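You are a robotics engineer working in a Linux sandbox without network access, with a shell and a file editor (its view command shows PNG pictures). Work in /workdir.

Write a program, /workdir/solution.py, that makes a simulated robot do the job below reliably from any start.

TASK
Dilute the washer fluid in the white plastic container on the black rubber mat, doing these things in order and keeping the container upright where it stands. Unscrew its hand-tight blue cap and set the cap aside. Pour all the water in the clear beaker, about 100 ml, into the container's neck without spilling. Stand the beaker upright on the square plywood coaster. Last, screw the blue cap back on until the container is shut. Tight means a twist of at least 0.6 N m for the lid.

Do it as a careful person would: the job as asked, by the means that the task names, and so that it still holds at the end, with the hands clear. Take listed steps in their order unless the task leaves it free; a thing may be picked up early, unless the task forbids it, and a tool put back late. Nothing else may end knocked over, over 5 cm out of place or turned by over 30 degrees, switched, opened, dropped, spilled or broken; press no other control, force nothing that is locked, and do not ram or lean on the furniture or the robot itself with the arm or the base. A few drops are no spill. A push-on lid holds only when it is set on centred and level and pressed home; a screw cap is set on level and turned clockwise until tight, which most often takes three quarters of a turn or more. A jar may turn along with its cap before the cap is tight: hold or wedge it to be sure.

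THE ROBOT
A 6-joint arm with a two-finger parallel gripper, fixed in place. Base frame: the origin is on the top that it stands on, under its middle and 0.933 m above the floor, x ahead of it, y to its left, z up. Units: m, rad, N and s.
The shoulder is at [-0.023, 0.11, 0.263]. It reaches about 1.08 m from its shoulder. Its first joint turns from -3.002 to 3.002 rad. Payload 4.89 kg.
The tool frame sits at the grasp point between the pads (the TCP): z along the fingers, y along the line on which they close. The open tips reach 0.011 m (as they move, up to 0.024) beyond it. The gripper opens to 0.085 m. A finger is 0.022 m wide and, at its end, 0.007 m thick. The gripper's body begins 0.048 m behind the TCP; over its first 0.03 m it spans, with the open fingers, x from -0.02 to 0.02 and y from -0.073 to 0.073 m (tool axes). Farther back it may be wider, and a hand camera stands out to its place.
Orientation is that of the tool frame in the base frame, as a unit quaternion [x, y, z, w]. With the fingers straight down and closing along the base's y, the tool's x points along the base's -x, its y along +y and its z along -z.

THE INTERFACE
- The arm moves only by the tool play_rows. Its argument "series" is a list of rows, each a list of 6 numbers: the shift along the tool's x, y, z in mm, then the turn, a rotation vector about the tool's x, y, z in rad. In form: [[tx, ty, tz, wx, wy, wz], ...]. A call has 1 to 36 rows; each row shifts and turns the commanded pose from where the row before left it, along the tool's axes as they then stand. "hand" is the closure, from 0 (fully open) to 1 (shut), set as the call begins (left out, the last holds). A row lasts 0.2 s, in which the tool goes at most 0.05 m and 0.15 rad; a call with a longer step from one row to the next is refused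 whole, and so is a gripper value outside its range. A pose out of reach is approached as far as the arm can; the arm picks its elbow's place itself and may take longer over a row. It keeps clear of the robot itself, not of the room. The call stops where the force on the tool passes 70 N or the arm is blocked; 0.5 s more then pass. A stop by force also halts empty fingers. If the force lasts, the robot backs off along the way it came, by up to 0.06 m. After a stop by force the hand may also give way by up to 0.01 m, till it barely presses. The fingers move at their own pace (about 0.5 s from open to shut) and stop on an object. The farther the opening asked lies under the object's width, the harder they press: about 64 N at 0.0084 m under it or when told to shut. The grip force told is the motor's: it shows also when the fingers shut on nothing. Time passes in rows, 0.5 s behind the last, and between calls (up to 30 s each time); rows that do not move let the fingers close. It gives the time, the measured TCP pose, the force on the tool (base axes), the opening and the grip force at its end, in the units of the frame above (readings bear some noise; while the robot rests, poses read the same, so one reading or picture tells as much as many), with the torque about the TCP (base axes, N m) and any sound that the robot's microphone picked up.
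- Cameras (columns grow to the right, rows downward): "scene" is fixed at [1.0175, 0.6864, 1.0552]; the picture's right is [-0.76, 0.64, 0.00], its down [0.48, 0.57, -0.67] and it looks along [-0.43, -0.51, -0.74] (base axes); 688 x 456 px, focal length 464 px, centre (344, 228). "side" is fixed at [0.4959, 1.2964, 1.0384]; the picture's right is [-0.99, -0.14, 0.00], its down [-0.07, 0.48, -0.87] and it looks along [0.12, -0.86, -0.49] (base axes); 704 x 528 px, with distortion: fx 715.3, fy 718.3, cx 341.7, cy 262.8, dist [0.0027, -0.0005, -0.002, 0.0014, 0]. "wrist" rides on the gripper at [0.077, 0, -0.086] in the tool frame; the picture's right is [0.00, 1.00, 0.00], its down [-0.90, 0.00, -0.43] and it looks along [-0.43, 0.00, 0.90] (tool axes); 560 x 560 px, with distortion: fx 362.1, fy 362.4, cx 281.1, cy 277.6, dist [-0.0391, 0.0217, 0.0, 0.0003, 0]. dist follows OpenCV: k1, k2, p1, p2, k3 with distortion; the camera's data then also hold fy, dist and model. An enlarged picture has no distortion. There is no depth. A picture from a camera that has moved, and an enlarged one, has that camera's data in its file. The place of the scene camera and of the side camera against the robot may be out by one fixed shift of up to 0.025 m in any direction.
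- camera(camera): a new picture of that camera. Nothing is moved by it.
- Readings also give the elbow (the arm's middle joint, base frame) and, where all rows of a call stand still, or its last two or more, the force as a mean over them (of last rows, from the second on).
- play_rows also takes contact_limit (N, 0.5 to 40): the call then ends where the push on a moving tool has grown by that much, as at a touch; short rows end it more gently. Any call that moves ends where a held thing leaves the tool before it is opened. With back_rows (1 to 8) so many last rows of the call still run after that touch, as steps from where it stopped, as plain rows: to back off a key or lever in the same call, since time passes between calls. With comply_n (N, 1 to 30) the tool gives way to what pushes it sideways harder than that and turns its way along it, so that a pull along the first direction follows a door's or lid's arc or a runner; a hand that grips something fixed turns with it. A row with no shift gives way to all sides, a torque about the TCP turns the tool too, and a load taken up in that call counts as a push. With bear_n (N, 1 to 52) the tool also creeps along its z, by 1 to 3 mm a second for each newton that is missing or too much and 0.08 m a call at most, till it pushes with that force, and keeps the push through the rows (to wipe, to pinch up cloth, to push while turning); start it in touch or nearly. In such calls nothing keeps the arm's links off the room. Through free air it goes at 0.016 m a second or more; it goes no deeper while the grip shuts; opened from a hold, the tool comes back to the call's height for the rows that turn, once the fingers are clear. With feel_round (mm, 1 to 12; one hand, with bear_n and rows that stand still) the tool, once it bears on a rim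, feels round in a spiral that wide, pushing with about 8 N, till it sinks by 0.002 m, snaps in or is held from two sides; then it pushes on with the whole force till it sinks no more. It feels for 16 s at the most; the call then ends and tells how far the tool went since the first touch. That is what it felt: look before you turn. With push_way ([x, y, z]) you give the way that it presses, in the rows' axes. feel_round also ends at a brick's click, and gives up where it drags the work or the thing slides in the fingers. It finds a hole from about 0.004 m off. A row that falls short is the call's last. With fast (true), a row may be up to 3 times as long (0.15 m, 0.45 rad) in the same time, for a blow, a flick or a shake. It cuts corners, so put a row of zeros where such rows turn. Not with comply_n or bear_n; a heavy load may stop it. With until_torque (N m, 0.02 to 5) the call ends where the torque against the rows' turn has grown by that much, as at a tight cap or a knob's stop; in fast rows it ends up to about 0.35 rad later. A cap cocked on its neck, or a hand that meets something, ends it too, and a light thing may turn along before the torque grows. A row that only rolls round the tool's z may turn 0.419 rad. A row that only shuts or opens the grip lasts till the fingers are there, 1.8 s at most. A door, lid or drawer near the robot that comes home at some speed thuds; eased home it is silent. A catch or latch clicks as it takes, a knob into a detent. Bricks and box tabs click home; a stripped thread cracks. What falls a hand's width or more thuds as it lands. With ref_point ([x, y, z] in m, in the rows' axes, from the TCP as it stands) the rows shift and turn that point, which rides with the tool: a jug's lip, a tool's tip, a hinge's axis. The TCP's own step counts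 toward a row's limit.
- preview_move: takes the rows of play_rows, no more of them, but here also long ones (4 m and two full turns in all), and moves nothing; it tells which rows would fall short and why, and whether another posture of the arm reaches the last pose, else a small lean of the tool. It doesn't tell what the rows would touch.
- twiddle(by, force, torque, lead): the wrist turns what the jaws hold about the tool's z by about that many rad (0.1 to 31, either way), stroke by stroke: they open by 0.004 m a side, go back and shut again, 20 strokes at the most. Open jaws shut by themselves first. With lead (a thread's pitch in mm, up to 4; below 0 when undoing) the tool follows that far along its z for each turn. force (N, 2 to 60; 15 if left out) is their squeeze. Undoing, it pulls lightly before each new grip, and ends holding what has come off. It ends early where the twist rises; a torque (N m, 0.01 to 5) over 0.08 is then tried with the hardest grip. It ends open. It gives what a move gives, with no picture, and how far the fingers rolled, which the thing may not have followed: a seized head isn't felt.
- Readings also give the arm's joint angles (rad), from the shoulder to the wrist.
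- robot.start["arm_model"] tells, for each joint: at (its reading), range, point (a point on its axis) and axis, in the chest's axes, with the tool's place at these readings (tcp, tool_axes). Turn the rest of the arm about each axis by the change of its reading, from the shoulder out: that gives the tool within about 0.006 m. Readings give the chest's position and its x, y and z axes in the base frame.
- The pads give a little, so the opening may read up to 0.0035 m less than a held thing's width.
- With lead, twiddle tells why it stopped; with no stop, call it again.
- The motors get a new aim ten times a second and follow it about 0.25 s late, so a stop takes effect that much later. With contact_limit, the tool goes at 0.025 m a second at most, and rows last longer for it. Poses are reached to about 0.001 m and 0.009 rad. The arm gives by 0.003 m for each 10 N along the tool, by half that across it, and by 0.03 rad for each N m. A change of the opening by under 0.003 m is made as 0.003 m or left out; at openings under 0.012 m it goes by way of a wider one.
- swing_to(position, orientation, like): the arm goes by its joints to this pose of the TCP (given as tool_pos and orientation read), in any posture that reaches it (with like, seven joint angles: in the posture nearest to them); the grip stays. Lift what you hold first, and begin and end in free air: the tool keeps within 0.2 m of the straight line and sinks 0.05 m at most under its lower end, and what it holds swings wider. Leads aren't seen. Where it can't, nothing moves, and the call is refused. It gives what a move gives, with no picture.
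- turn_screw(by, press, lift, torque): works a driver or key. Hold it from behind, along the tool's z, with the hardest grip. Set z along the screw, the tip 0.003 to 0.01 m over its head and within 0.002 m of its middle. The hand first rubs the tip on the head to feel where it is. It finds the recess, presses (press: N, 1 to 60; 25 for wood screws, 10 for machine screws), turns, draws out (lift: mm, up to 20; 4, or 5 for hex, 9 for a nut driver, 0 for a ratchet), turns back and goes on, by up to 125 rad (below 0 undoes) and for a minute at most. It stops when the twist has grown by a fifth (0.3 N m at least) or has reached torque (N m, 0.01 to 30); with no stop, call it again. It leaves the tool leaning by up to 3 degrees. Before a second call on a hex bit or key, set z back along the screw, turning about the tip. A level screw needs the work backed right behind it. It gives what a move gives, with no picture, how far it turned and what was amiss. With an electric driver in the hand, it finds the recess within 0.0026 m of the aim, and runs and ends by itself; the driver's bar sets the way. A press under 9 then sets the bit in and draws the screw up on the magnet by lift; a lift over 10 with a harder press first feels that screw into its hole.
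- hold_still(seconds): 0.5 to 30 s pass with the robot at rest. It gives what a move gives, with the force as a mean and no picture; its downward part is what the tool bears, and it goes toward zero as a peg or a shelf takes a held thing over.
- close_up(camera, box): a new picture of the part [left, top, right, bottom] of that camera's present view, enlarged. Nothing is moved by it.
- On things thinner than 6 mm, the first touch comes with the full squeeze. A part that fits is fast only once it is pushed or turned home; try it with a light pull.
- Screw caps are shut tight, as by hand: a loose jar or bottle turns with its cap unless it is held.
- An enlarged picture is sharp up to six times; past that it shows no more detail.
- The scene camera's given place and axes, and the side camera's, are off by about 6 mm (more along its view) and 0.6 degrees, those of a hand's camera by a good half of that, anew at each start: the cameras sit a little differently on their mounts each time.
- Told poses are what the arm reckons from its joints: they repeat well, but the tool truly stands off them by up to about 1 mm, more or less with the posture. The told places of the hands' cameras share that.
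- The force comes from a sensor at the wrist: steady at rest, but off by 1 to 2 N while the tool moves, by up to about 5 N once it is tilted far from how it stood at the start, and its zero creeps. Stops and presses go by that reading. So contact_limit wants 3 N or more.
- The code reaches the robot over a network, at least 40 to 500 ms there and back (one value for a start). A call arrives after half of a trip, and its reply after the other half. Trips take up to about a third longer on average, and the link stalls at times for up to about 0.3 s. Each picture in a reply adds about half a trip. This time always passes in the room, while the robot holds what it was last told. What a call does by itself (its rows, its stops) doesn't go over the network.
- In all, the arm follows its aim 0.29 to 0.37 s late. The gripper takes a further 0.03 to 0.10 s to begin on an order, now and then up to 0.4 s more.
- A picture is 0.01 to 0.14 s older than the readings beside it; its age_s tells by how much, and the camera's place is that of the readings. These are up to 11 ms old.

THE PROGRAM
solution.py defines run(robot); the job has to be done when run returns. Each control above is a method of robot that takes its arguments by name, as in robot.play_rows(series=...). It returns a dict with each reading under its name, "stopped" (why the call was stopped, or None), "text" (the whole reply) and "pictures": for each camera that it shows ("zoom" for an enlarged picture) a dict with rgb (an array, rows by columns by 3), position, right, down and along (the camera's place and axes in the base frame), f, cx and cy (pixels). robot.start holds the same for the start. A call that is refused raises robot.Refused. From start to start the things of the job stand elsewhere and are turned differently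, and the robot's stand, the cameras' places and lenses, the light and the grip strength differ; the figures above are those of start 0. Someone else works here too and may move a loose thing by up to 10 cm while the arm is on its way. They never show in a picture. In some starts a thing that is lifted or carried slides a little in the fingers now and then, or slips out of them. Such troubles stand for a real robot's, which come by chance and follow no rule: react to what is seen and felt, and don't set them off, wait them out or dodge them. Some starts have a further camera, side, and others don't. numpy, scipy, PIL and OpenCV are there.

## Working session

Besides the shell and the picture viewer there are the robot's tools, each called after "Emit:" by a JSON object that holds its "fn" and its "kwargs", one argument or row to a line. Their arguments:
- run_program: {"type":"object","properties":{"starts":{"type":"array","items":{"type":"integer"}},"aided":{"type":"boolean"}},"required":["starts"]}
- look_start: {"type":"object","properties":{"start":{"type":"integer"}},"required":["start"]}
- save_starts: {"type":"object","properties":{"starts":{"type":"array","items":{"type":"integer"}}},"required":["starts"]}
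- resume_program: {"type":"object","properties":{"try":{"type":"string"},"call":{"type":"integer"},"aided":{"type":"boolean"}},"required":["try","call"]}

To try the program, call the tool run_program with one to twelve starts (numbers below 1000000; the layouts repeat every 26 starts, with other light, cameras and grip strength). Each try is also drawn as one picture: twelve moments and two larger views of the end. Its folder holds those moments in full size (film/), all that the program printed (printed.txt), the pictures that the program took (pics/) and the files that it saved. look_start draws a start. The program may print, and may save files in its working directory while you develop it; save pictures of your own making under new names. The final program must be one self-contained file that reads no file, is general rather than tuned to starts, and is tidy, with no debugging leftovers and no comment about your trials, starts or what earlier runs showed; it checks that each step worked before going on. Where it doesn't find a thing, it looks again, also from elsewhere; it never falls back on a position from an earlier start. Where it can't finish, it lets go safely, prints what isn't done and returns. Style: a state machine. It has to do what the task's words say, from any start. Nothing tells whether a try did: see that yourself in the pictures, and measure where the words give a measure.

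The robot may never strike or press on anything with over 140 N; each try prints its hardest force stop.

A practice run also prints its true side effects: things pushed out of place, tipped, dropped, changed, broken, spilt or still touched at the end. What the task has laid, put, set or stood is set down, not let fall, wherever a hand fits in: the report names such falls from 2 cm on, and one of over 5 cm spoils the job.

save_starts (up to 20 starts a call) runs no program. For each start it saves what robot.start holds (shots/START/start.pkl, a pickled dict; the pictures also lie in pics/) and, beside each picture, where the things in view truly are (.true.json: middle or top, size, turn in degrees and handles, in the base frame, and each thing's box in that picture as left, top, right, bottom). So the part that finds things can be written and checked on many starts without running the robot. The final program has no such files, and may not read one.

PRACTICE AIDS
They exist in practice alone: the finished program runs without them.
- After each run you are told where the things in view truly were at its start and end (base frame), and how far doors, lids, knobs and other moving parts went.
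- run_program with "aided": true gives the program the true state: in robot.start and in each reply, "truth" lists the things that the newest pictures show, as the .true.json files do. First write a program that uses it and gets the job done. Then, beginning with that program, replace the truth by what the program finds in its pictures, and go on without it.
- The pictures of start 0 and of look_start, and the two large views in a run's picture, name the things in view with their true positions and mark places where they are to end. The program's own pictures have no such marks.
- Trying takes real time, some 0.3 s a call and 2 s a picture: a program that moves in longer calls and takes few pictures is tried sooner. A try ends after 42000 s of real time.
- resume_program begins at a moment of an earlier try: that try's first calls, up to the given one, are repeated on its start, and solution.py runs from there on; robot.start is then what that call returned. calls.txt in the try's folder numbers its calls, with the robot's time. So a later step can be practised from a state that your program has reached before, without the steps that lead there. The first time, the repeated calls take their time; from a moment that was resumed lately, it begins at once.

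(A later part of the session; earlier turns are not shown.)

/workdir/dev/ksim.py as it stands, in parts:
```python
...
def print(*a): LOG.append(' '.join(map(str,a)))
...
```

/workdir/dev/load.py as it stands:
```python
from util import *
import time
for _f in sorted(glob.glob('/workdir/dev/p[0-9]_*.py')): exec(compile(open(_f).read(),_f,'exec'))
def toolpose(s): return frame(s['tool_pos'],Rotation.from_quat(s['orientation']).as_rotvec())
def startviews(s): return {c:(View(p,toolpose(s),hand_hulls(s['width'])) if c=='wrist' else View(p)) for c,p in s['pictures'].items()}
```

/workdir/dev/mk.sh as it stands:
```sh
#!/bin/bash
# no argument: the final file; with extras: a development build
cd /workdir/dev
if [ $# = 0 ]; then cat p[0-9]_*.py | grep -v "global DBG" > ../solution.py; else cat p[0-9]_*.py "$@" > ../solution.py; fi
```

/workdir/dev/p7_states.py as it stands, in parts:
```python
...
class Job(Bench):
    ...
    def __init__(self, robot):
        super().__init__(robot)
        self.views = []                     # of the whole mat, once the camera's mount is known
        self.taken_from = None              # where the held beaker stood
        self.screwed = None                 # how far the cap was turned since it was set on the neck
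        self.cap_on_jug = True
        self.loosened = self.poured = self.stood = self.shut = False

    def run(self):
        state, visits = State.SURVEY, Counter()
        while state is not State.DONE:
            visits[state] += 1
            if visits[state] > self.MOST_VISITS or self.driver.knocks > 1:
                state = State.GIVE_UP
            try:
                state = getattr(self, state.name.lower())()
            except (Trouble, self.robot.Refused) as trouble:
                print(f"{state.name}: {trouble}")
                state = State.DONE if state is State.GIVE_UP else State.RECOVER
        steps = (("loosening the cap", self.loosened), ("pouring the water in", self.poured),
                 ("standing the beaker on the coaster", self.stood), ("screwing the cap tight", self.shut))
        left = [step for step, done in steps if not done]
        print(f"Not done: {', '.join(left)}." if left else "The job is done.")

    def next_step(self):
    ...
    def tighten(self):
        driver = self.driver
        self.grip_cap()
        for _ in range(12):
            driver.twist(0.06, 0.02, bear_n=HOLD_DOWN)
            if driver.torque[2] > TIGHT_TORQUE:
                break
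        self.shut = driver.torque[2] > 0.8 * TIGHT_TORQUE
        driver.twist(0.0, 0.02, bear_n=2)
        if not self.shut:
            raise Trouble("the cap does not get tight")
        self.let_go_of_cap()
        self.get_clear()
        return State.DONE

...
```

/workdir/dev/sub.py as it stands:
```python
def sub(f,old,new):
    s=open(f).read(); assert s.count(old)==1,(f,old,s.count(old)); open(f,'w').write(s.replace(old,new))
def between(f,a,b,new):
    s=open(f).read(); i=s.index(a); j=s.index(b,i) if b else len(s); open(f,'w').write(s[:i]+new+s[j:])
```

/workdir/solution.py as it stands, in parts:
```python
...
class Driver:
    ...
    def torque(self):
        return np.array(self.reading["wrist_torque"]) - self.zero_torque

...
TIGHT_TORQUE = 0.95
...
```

View /workdir/work/m026_drops.png

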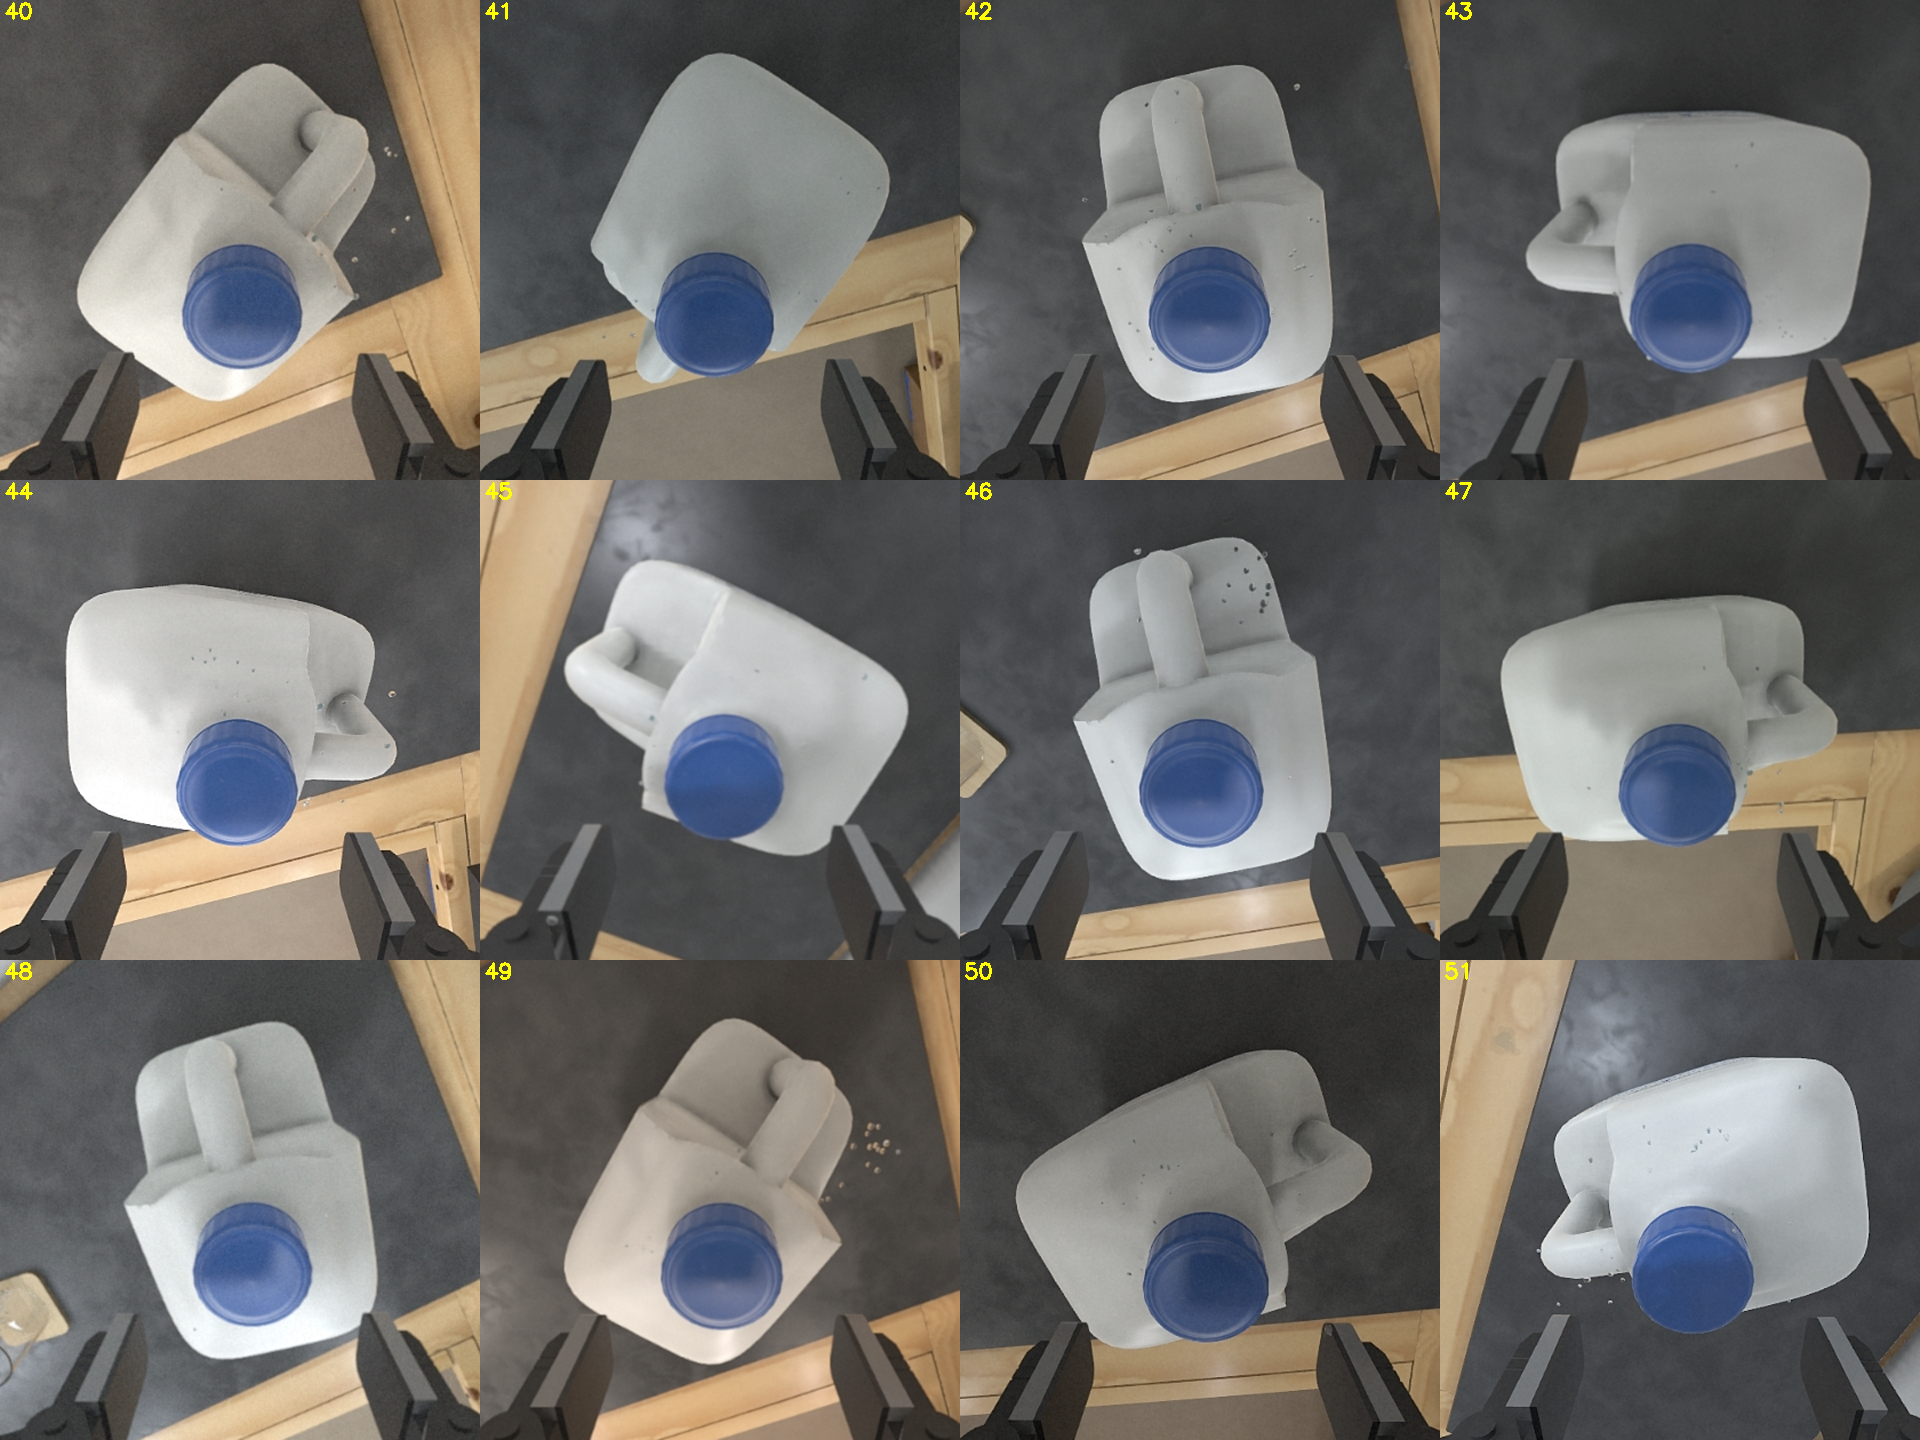

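```bash
cd /workdir/dev; python - <<'E'
from sub import sub
f='p7_states.py'
sub(f,'''        self.cap_on_jug = True
        self.loosened = self.poured = self.stood = self.shut = False

''','''        self.tightness = 0.0                # the twist that the cap took in the end
        self.cap_on_jug = True
        self.loosened = self.poured = self.stood = False

    @property
    def shut(self):
        return self.tightness > 0.8 * TIGHT_TORQUE

''')
sub(f,'''        print(f"Not done: {', '.join(left)}." if left else "The job is done.")
''','''        if left:
            print(f"Not done: {', '.join(left)}.")
        else:
            print(f"The job is done; the cap is shut with {self.tightness:.2f} N m.")
''')
sub(f,'''        self.shut = driver.torque[2] > 0.8 * TIGHT_TORQUE
''','''        self.tightness = driver.torque[2]
''')
E
grep -n "shut\b" p*.py ksim.py dbg.py; ./mk.sh; diff old/solution_run026.py ../solution.py; timeout 500 python ksim.py 0 0 "range(3,5)" 2>&1 | tail -3 | cut -c1-150; cd ..; diff <(cat dev/p[0-9]_*.py | grep -v "global DBG") solution.py && echo "final build in place"
```

```text
p6_job.py:200:        is_shut = driver.width < 0.02
p6_job.py:201:        if not is_shut:
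p6_job.py:205:        for pose in (up, back) if is_shut else (back, up):
p7_states.py:38:    def shut(self):
p7_states.py:53:                 ("standing the beaker on the coaster", self.stood), ("screwing the cap tight", self.shut))
p7_states.py:58:            print(f"The job is done; the cap is shut with {self.tightness:.2f} N m.")
p7_states.py:65:            return State.DONE if self.shut else State.SCREW_DOWN
p7_states.py:272:        if not self.shut:
1470a1471
>         self.tightness = 0.0                # the twist that the cap took in the end
1472c1473,1477
<         self.loosened = self.poured = self.stood = self.shut = False
---
>         self.loosened = self.poured = self.stood = False
> 
>     @property
>     def shut(self):
>         return self.tightness > 0.8 * TIGHT_TORQUE
1488c1493,1496
<         print(f"Not done: {', '.join(left)}." if left else "The job is done.")
---
>         if left:
>             print(f"Not done: {', '.join(left)}.")
>         else:
>             print(f"The job is done; the cap is shut with {self.tightness:.2f} N m.")
1700c1708
<         self.shut = driver.torque[2] > 0.8 * TIGHT_TORQUE
---
>         self.tightness = driver.torque[2]
3 FAIL t=399 looks 30 cpu 6 worst (0.0033, 'SET_CAP_ASIDE') jug [ 0.331 -0.734] bk [ 0.521 -0.576] co [ 0.597 -0.699] spout 26 | ['   pour pitch 60 sp
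4 FAIL t=403 looks 30 cpu 6 worst (0.0033, 'SET_CAP_ASIDE') jug [ 0.578 -0.235] bk [0.81  0.257] co [0.915 0.023] spout 252 | ['   pour pitch 61 spout
failed 2 of 2
final build in place
```

```bash
cd /workdir/dev; grep -n "FAIL\|job is done\|ok *=" ksim.py | cut -c1-300; timeout 300 python ksim.py 0 0 "range(3,4)" 2>&1 | tail -3 | cut -c1-500
```

```text
109:    if self is CAP: p,r=F.cap,CAP_RADIUS; ok=abs(p[2]-z)<.012 and not(F.held and F.held[0]=='cap')
110:    elif self is NECK: p,r=at_height(F.jug,NECK_TOP),NECK_RADIUS; ok=not F.on
111:    else: p,r=F.co,.045; ok=True
150:    ok=LOG[-1]=='The job is done.' and apart(F.bk,F.co)<.02 and F.on and not F.water
152:    return ok,F.worst[0],'%d %s t=%.0f looks %d cpu %.0f worst %s %s | %s\n%s'%(seed,'ok' if ok else 'FAIL',F.clock,F.looks,time.time()-t,F.worst,F.desc,[l for l in LOG if 'pour pitch' in l][-1:],''.join('      '+l[:400]+'\n' for l in odd[:7])),list(LOG)
TIGHTEN
The job is done; the cap is shut with 0.96 N m.
failed 1 of 1
```

```bash
cd /workdir/dev; sed -i "s/ok=LOG\[-1\]=='The job is done.'/ok=LOG[-1].startswith('The job is done')/" ksim.py; timeout 300 python ksim.py 0 0 "range(3,5)" 2>&1 | grep -E "^[0-9]+ |failed" | cut -c1-100; diff <(cat p[0-9]_*.py | grep -v "global DBG") ../solution.py && echo "final build in place"
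```

```text
3 ok t=399 looks 30 cpu 6 worst (0.0033, 'SET_CAP_ASIDE') jug [ 0.331 -0.734] bk [ 0.521 -0.576] co 
4 ok t=403 looks 30 cpu 5 worst (0.0033, 'SET_CAP_ASIDE') jug [ 0.578 -0.235] bk [0.81  0.257] co [0
failed 0 of 2
final build in place
```

Emit:
{"fn": "run_program", "kwargs": {
  "starts": [52,53,54,55,56,57,58,59,60,61,62,63],
  "aided": false
}}

```text
start 52: the program ran to its end; ended at 443 s after 180 calls; force stops 0; side effects: none; picture: runs/027_start52/film.png
truly, at the start (base frame, m): washer fluid container middle [0.59, 0.055, 0.158], turned -138.0 degrees; water beaker middle [0.883, 0.225, 0.064], turned 8.0 degrees; blank coaster middle [0.988, 0.153, 0.02], turned 128.0 degrees; lid middle [0.59, 0.055, 0.292], turned -138.0 degrees
truly, at the end (base frame, m): washer fluid container middle [0.59, 0.055, 0.158], turned -138.0 degrees; water beaker middle [0.988, 0.157, 0.072], turned -45.0 degrees; blank coaster middle [0.988, 0.154, 0.02], turned 127.0 degrees; lid middle [0.59, 0.055, 0.292], turned -142.0 degrees
The job is done; the cap is shut with 1.08 N m.

start 53: the program ran to its end; ended at 423 s after 175 calls; force stops 0; side effects: none; picture: runs/027_start53/film.png
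truly, at the start (base frame, m): washer fluid container middle [0.222, -0.423, 0.158], turned -60.0 degrees; water beaker middle [0.85, -0.445, 0.064], turned 82.0 degrees; blank coaster middle [0.668, -0.769, 0.02], turned -143.0 degrees; lid middle [0.222, -0.423, 0.292], turned -60.0 degrees
truly, at the end (base frame, m): washer fluid container middle [0.222, -0.423, 0.158], turned -60.0 degrees; water beaker middle [0.668, -0.772, 0.072], turned 76.0 degrees; blank coaster middle [0.668, -0.769, 0.02], turned -143.0 degrees; lid middle [0.222, -0.423, 0.292], turned -56.0 degrees
The job is done; the cap is shut with 1.04 N m.

start 54: the program ran to its end; ended at 438 s after 179 calls; force stops 0; side effects: none; picture: runs/027_start54/film.png
truly, at the start (base frame, m): washer fluid container middle [0.345, -0.472, 0.158], turned -120.0 degrees; water beaker middle [0.764, -0.48, 0.064], turned -117.0 degrees; blank coaster middle [0.593, -0.761, 0.02], turned -102.0 degrees
truly, at the end (base frame, m): washer fluid container middle [0.344, -0.472, 0.158], turned -120.0 degrees; water beaker middle [0.596, -0.762, 0.072], turned 125.0 degrees; blank coaster middle [0.593, -0.761, 0.02], turned -102.0 degrees; lid middle [0.344, -0.472, 0.292], turned -71.0 degrees
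The job is done; the cap is shut with 1.06 N m.

start 55: the program ran to its end; ended at 403 s after 179 calls; force stops 0; side effects: none; picture: runs/027_start55/film.png
truly, at the start (base frame, m): washer fluid container middle [0.331, -0.734, 0.158], turned 54.0 degrees; water beaker middle [0.521, -0.576, 0.064], turned -154.0 degrees; blank coaster middle [0.597, -0.699, 0.02], turned -9.0 degrees; lid middle [0.331, -0.734, 0.292], turned 54.0 degrees
truly, at the end (base frame, m): washer fluid container middle [0.331, -0.734, 0.158], turned 54.0 degrees; water beaker middle [0.598, -0.702, 0.072], turned 101.0 degrees; blank coaster middle [0.597, -0.699, 0.02], turned -9.0 degrees; lid middle [0.331, -0.734, 0.292], turned 144.0 degrees
The job is done; the cap is shut with 1.00 N m.

start 56: the program ran to its end; ended at 407 s after 183 calls; force stops 0; side effects: none; picture: runs/027_start56/film.png
truly, at the start (base frame, m): washer fluid container middle [0.578, -0.235, 0.158], turned -4.0 degrees; water beaker middle [0.81, 0.257, 0.064], turned 72.0 degrees; blank coaster middle [0.915, 0.023, 0.02], turned -173.0 degrees
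truly, at the end (base frame, m): washer fluid container middle [0.578, -0.235, 0.158], turned -4.0 degrees; water beaker middle [0.918, 0.022, 0.072], turned 148.0 degrees; blank coaster middle [0.915, 0.023, 0.02], turned -173.0 degrees; lid middle [0.578, -0.235, 0.292], turned 144.0 degrees
The job is done; the cap is shut with 1.06 N m.

start 57: the program ran to its end; ended at 445 s after 182 calls; force stops 0; side effects: none; picture: runs/027_start57/film.png
truly, at the start (base frame, m): washer fluid container middle [0.218, -0.544, 0.158], turned -10.0 degrees; water beaker middle [0.615, -0.595, 0.064], turned 64.0 degrees; blank coaster middle [0.863, -0.561, 0.02], turned 159.0 degrees; lid middle [0.218, -0.544, 0.292], turned -10.0 degrees
truly, at the end (base frame, m): washer fluid container middle [0.218, -0.544, 0.158], turned -11.0 degrees; water beaker middle [0.867, -0.559, 0.072], turned 156.0 degrees; blank coaster middle [0.863, -0.561, 0.02], turned 159.0 degrees; lid middle [0.218, -0.544, 0.292], turned 83.0 degrees
The job is done; the cap is shut with 0.99 N m.

start 58: the program ran to its end; ended at 407 s after 174 calls; force stops 0; side effects: none; picture: runs/027_start58/film.png
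truly, at the start (base frame, m): washer fluid container middle [0.551, -0.654, 0.158], turned -150.0 degrees; water beaker middle [0.69, -0.356, 0.064], turned -103.0 degrees; blank coaster middle [0.898, -0.546, 0.02], turned -67.0 degrees
truly, at the end (base frame, m): washer fluid container middle [0.551, -0.654, 0.158], turned -150.0 degrees; water beaker middle [0.9, -0.547, 0.072], turned 102.0 degrees; blank coaster middle [0.898, -0.546, 0.02], turned -67.0 degrees; lid middle [0.551, -0.654, 0.292], turned -101.0 degrees; rubber work mat middle [0.52, -0.575, 0.008], turned 90.0 degrees
The job is done; the cap is shut with 0.97 N m.

start 59: the program ran to its end; ended at 516 s after 219 calls; force stops 0; side effects: none; picture: runs/027_start59/film.png
truly, at the start (base frame, m): washer fluid container middle [0.578, -0.155, 0.158], turned 37.0 degrees; water beaker middle [0.827, -0.061, 0.064], turned 125.0 degrees; blank coaster middle [0.915, 0.205, 0.02], turned 56.0 degrees; lid middle [0.578, -0.155, 0.292], turned 37.0 degrees
truly, at the end (base frame, m): washer fluid container middle [0.578, -0.156, 0.158], turned 37.0 degrees; water beaker middle [0.914, 0.207, 0.072], turned -47.0 degrees; blank coaster middle [0.915, 0.205, 0.02], turned 56.0 degrees; lid middle [0.578, -0.156, 0.292], turned -29.0 degrees
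truly, parts that move: tool chest lock knob turns from 0 (shut) to 90 (open) degrees: 0 at the start, 0 to 0 on the way, 0 at the end; tool chest wide drawer slides from 0 (shut) to 330 (open) mm: 0 at the start, 0 to 0 on the way, 0 at the end
SET_CAP_ASIDE: the arm did not arrive (stopped in row 16: the held thing left the tool; the commanded pose is now the measured one)
SET_CAP_ON: the cap does not go onto the neck
The job is done; the cap is shut with 0.98 N m.

start 60: the program ran to its end; ended at 396 s after 174 calls; force stops 0; side effects: none; picture: runs/027_start60/film.png
truly, at the start (base frame, m): washer fluid container middle [0.535, -0.027, 0.158], turned -153.0 degrees; water beaker middle [1.014, 0.289, 0.064], turned -163.0 degrees; blank coaster middle [0.89, 0.012, 0.02], turned -91.0 degrees; lid middle [0.535, -0.027, 0.292], turned -153.0 degrees
truly, at the end (base frame, m): washer fluid container middle [0.535, -0.027, 0.158], turned -153.0 degrees; water beaker middle [0.891, 0.012, 0.072], turned 121.0 degrees; blank coaster middle [0.89, 0.012, 0.02], turned -91.0 degrees; lid middle [0.535, -0.027, 0.292], turned -20.0 degrees
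The job is done; the cap is shut with 1.04 N m.

start 61: the program ran to its end; ended at 421 s after 177 calls; force stops 0; side effects: none; picture: runs/027_start61/film.png
truly, at the start (base frame, m): washer fluid container middle [0.298, -0.458, 0.158], turned -84.0 degrees; water beaker middle [0.881, -0.375, 0.064], turned 79.0 degrees; blank coaster middle [0.657, -0.565, 0.02], turned 76.0 degrees; lid middle [0.298, -0.458, 0.292], turned -84.0 degrees
truly, at the end (base frame, m): washer fluid container middle [0.298, -0.458, 0.158], turned -85.0 degrees; water beaker middle [0.655, -0.565, 0.072], turned 9.0 degrees; blank coaster middle [0.657, -0.565, 0.02], turned 76.0 degrees; lid middle [0.298, -0.458, 0.292], turned -42.0 degrees
The job is done; the cap is shut with 0.96 N m.

start 62: the program ran to its end; ended at 413 s after 184 calls; force stops 0; side effects: none; picture: runs/027_start62/film.png
truly, at the start (base frame, m): washer fluid container middle [0.853, 0.286, 0.158], turned -127.0 degrees; water beaker middle [0.764, 0.01, 0.064], turned -108.0 degrees; blank coaster middle [0.354, 0.198, 0.02], turned -89.0 degrees
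truly, at the end (base frame, m): washer fluid container middle [0.853, 0.286, 0.158], turned -127.0 degrees; water beaker middle [0.35, 0.201, 0.072], turned -9.0 degrees; blank coaster middle [0.354, 0.198, 0.02], turned -89.0 degrees; lid middle [0.853, 0.286, 0.292], turned -130.0 degrees; rubber work mat middle [0.78, 0.125, 0.008], turned -90.0 degrees
The job is done; the cap is shut with 1.02 N m.

start 63: the program ran to its end; ended at 426 s after 176 calls; force stops 0; side effects: none; picture: runs/027_start63/film.png
truly, at the start (base frame, m): washer fluid container middle [0.861, 0.23, 0.158], turned 90.0 degrees; water beaker middle [0.58, -0.033, 0.064], turned -20.0 degrees; blank coaster middle [0.469, 0.329, 0.02], turned 51.0 degrees
truly, at the end (base frame, m): washer fluid container middle [0.861, 0.23, 0.158], turned 90.0 degrees; water beaker middle [0.469, 0.331, 0.072], turned -47.0 degrees; blank coaster middle [0.469, 0.329, 0.02], turned 51.0 degrees; lid middle [0.861, 0.23, 0.292], turned 168.0 degrees; rubber work mat middle [0.83, 0.125, 0.008], turned -90.0 degrees
The job is done; the cap is shut with 0.97 N m.
```

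```bash
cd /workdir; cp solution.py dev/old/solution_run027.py
for s in $(seq 52 63); do echo -n "$s: "; ls runs/027_start$s/pics | grep wrist.png | sed 's/_wrist.png//' | tr '\n' ' '; echo; done
python - <<'E'
import cv2,numpy as np,glob,json
fs=sorted(glob.glob('/workdir/runs/027_start59/pics/*_wrist.png'))[12:]
tiles=[]
for f in fs:
    t=cv2.resize(cv2.imread(f),(270,270),interpolation=cv2.INTER_AREA); cv2.putText(t,f.split('/')[-1][:3],(4,18),0,0.6,(0,255,255),2); tiles.append(t)
    print(f.split('/')[-1][:3],json.load(open(f[:-4]+'.json'))['position'],end='; ')
while len(tiles)%7: tiles.append(tiles[0]*0)
cv2.imwrite('/workdir/work/m59.png',np.vstack([np.hstack(tiles[r:r+7]) for r in range(0,len(tiles),7)]))
E
```

```text
52: 000 004 008 011 015 019 022 028 032 036 040 044 050 096 100 104 108 114 117 119 127 137 139 142 144 155 158 161 169 172 185 
53: 000 004 008 012 016 020 024 028 032 036 040 044 048 094 098 101 105 111 114 117 123 133 135 138 140 150 154 157 165 168 179 
54: 000 004 007 012 016 020 024 028 032 036 042 046 050 095 099 102 106 112 115 117 125 135 137 140 142 152 156 159 167 170 183 
55: 000 004 008 011 015 019 023 027 031 035 039 043 047 095 099 103 107 113 116 118 124 134 136 140 142 152 155 159 167 170 184 
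56: 000 004 008 012 016 020 024 030 034 038 042 046 050 097 101 104 109 115 119 121 127 137 139 142 144 155 158 161 169 172 189 
57: 000 004 008 011 015 019 023 027 031 035 039 043 047 093 097 100 104 110 113 116 122 132 142 144 147 149 159 163 166 174 177 188 
58: 000 004 008 012 015 019 023 026 030 034 038 042 046 092 096 100 104 110 114 116 122 132 134 137 139 149 153 156 164 167 178 
59: 000 004 007 011 015 019 023 027 031 035 039 043 047 091 094 098 101 105 111 114 116 122 132 143 145 149 151 161 164 167 175 178 198 201 204 212 215 227 
60: 000 004 008 012 015 019 023 027 031 035 039 043 047 093 097 100 104 110 114 116 122 132 134 137 139 149 153 156 164 167 177 
61: 000 004 007 011 015 019 023 027 031 035 039 043 047 093 097 101 104 110 115 117 125 136 138 143 145 155 159 162 170 173 183 
62: 000 004 008 011 015 019 023 029 033 037 041 045 049 096 100 104 108 114 117 119 125 135 137 140 143 146 149 151 163 166 169 177 180 192 
63: 000 004 008 012 016 019 025 031 035 039 043 047 051 097 101 104 108 114 117 119 125 135 137 140 142 152 156 159 167 170 181 
047 [0.5426, -0.0884, 0.443]; 091 [0.5715, -0.2508, 0.4742]; 094 [0.5353, -0.4514, 0.3206]; 098 [0.7193, -0.1322, 0.3469]; 101 [0.711, -0.0011, 0.3471]; 105 [0.8423, 0.104, 0.1594]; 111 [0.8384, 0.056, 0.1513]; 114 [0.6824, -0.024, 0.4728]; 116 [0.6824, -0.024, 0.4728]; 122 [0.6989, -0.1046, 0.4112]; 132 [0.6984, -0.104, 0.4102]; 143 [0.8823, -0.0461, 0.2778]; 145 [0.8823, -0.0461, 0.2778]; 149 [0.9135, 0.0899, 0.1629]; 151 [0.9135, 0.0899, 0.1629]; 161 [0.8707, 0.0914, 0.3001]; 164 [0.6758, -0.3571, 0.3231]; 167 [0.5694, -0.4197, 0.1777]; 175 [0.6834, -0.1831, 0.4686]; 178 [0.5821, -0.0788, 0.4462]; 198 [0.6552, -0.3838, 0.175]; 201 [0.5525, -0.4533, 0.2727]; 204 [0.5846, -0.4018, 0.1785]; 212 [0.6545, -0.2299, 0.4697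]; 215 [0.6014, -0.0809, 0.4461]; 227 [0.6165, -0.2231, 0.4452]; 
```

View /workdir/runs/027_start59/film.png

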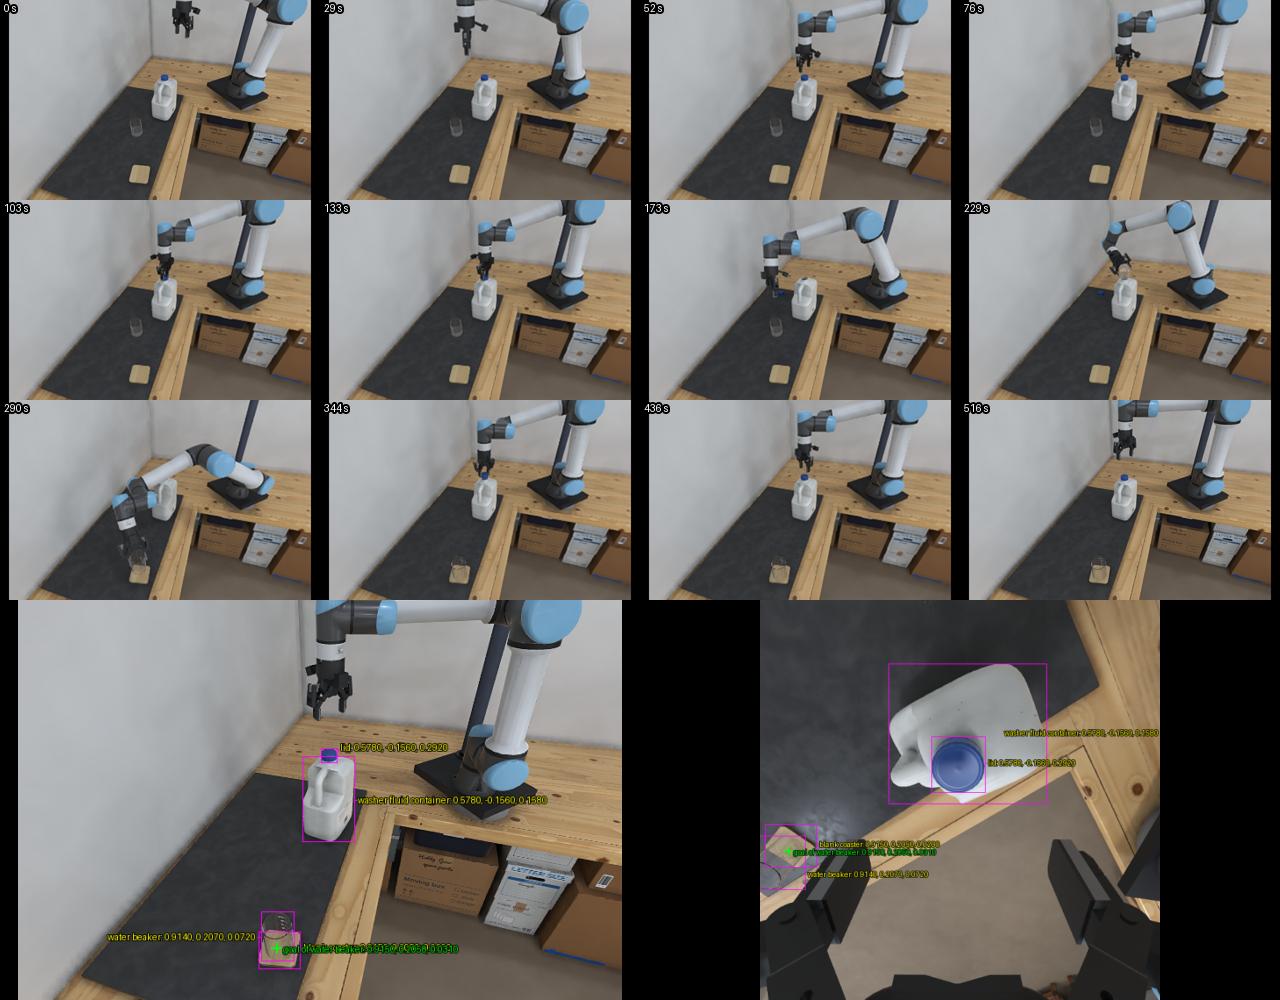

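View /workdir/work/m59.png

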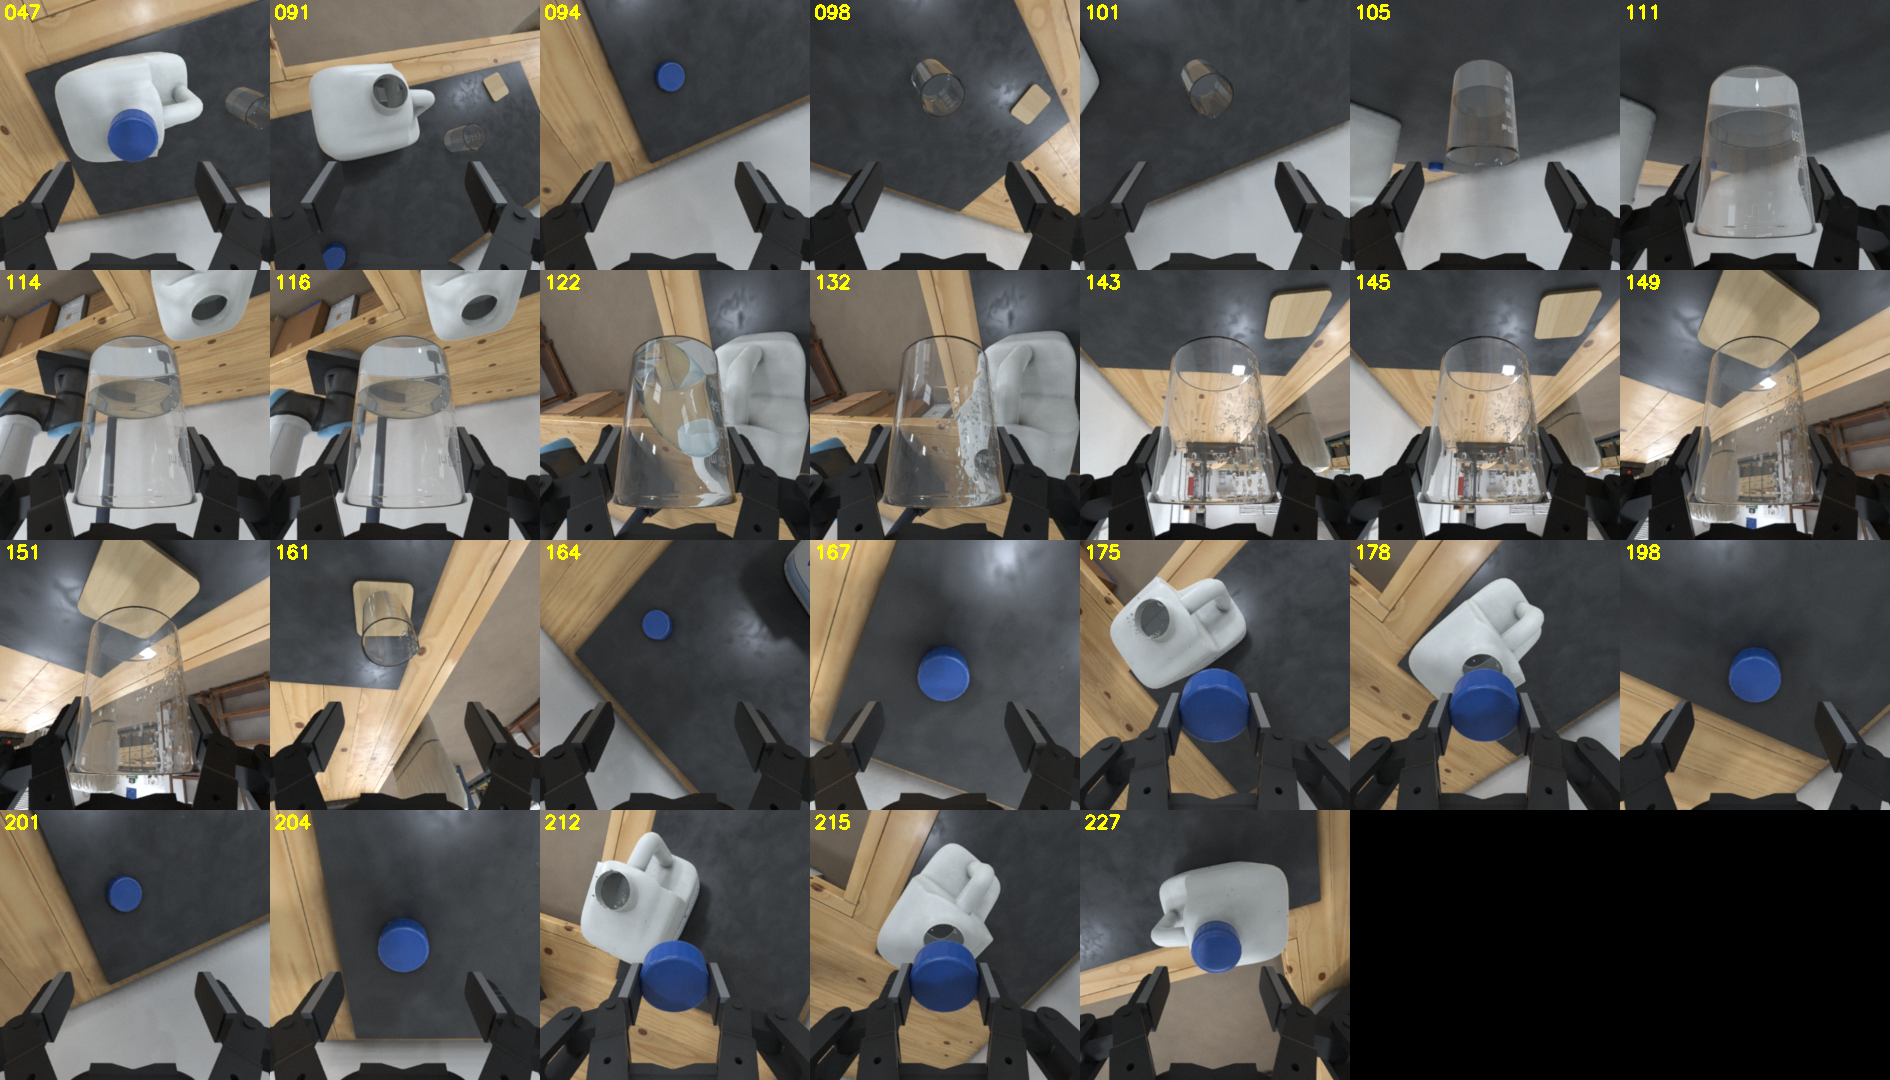

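```bash
cd /workdir; python - <<'E'
import cv2,numpy as np,glob
sel={52:(114,144),53:(111,140),54:(112,142),55:(113,142),56:(115,144),57:(110,149),58:(110,139),59:(111,151),60:(110,139),61:(110,145),62:(114,151),63:(114,142)}
tiles=[]
for s,ns in sel.items():
    for n,w in zip(ns,('before','after')):
        im=cv2.imread(f'/workdir/runs/027_start{s}/pics/{n:03d}_wrist.png')[::-1,::-1]
        im=cv2.resize(np.ascontiguousarray(im[60:480,70:490]),(260,260),interpolation=cv2.INTER_AREA)
        im=np.clip(255*(im/255.)**0.7,0,255).astype(np.uint8)
        cv2.putText(im,f'{s} {w}',(4,14),0,0.5,(0,255,255),1); tiles.append(im)
cv2.imwrite('/workdir/work/m027_water.png',np.vstack([np.hstack(tiles[r:r+6]) for r in range(0,24,6)]))
tiles=[]
for s in range(52,64):
    im=cv2.imread(f'/workdir/runs/027_start{s}/film.png')
    a=cv2.resize(im[600:1000,18:622],(390,258),interpolation=cv2.INTER_AREA)
    b=cv2.imread(sorted(glob.glob(f'/workdir/runs/027_start{s}/pics/*_wrist.png'))[-1])
    b=cv2.resize(b[20:440,70:490],(258,258),interpolation=cv2.INTER_AREA)
    t=np.hstack([a,b]); cv2.putText(t,str(s),(4,18),0,0.7,(0,255,255),2); tiles.append(t)
cv2.imwrite('/workdir/work/m027_end.png',np.vstack([np.hstack(tiles[r:r+3]) for r in range(0,12,3)]))
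E
```

```text
(no output)
```

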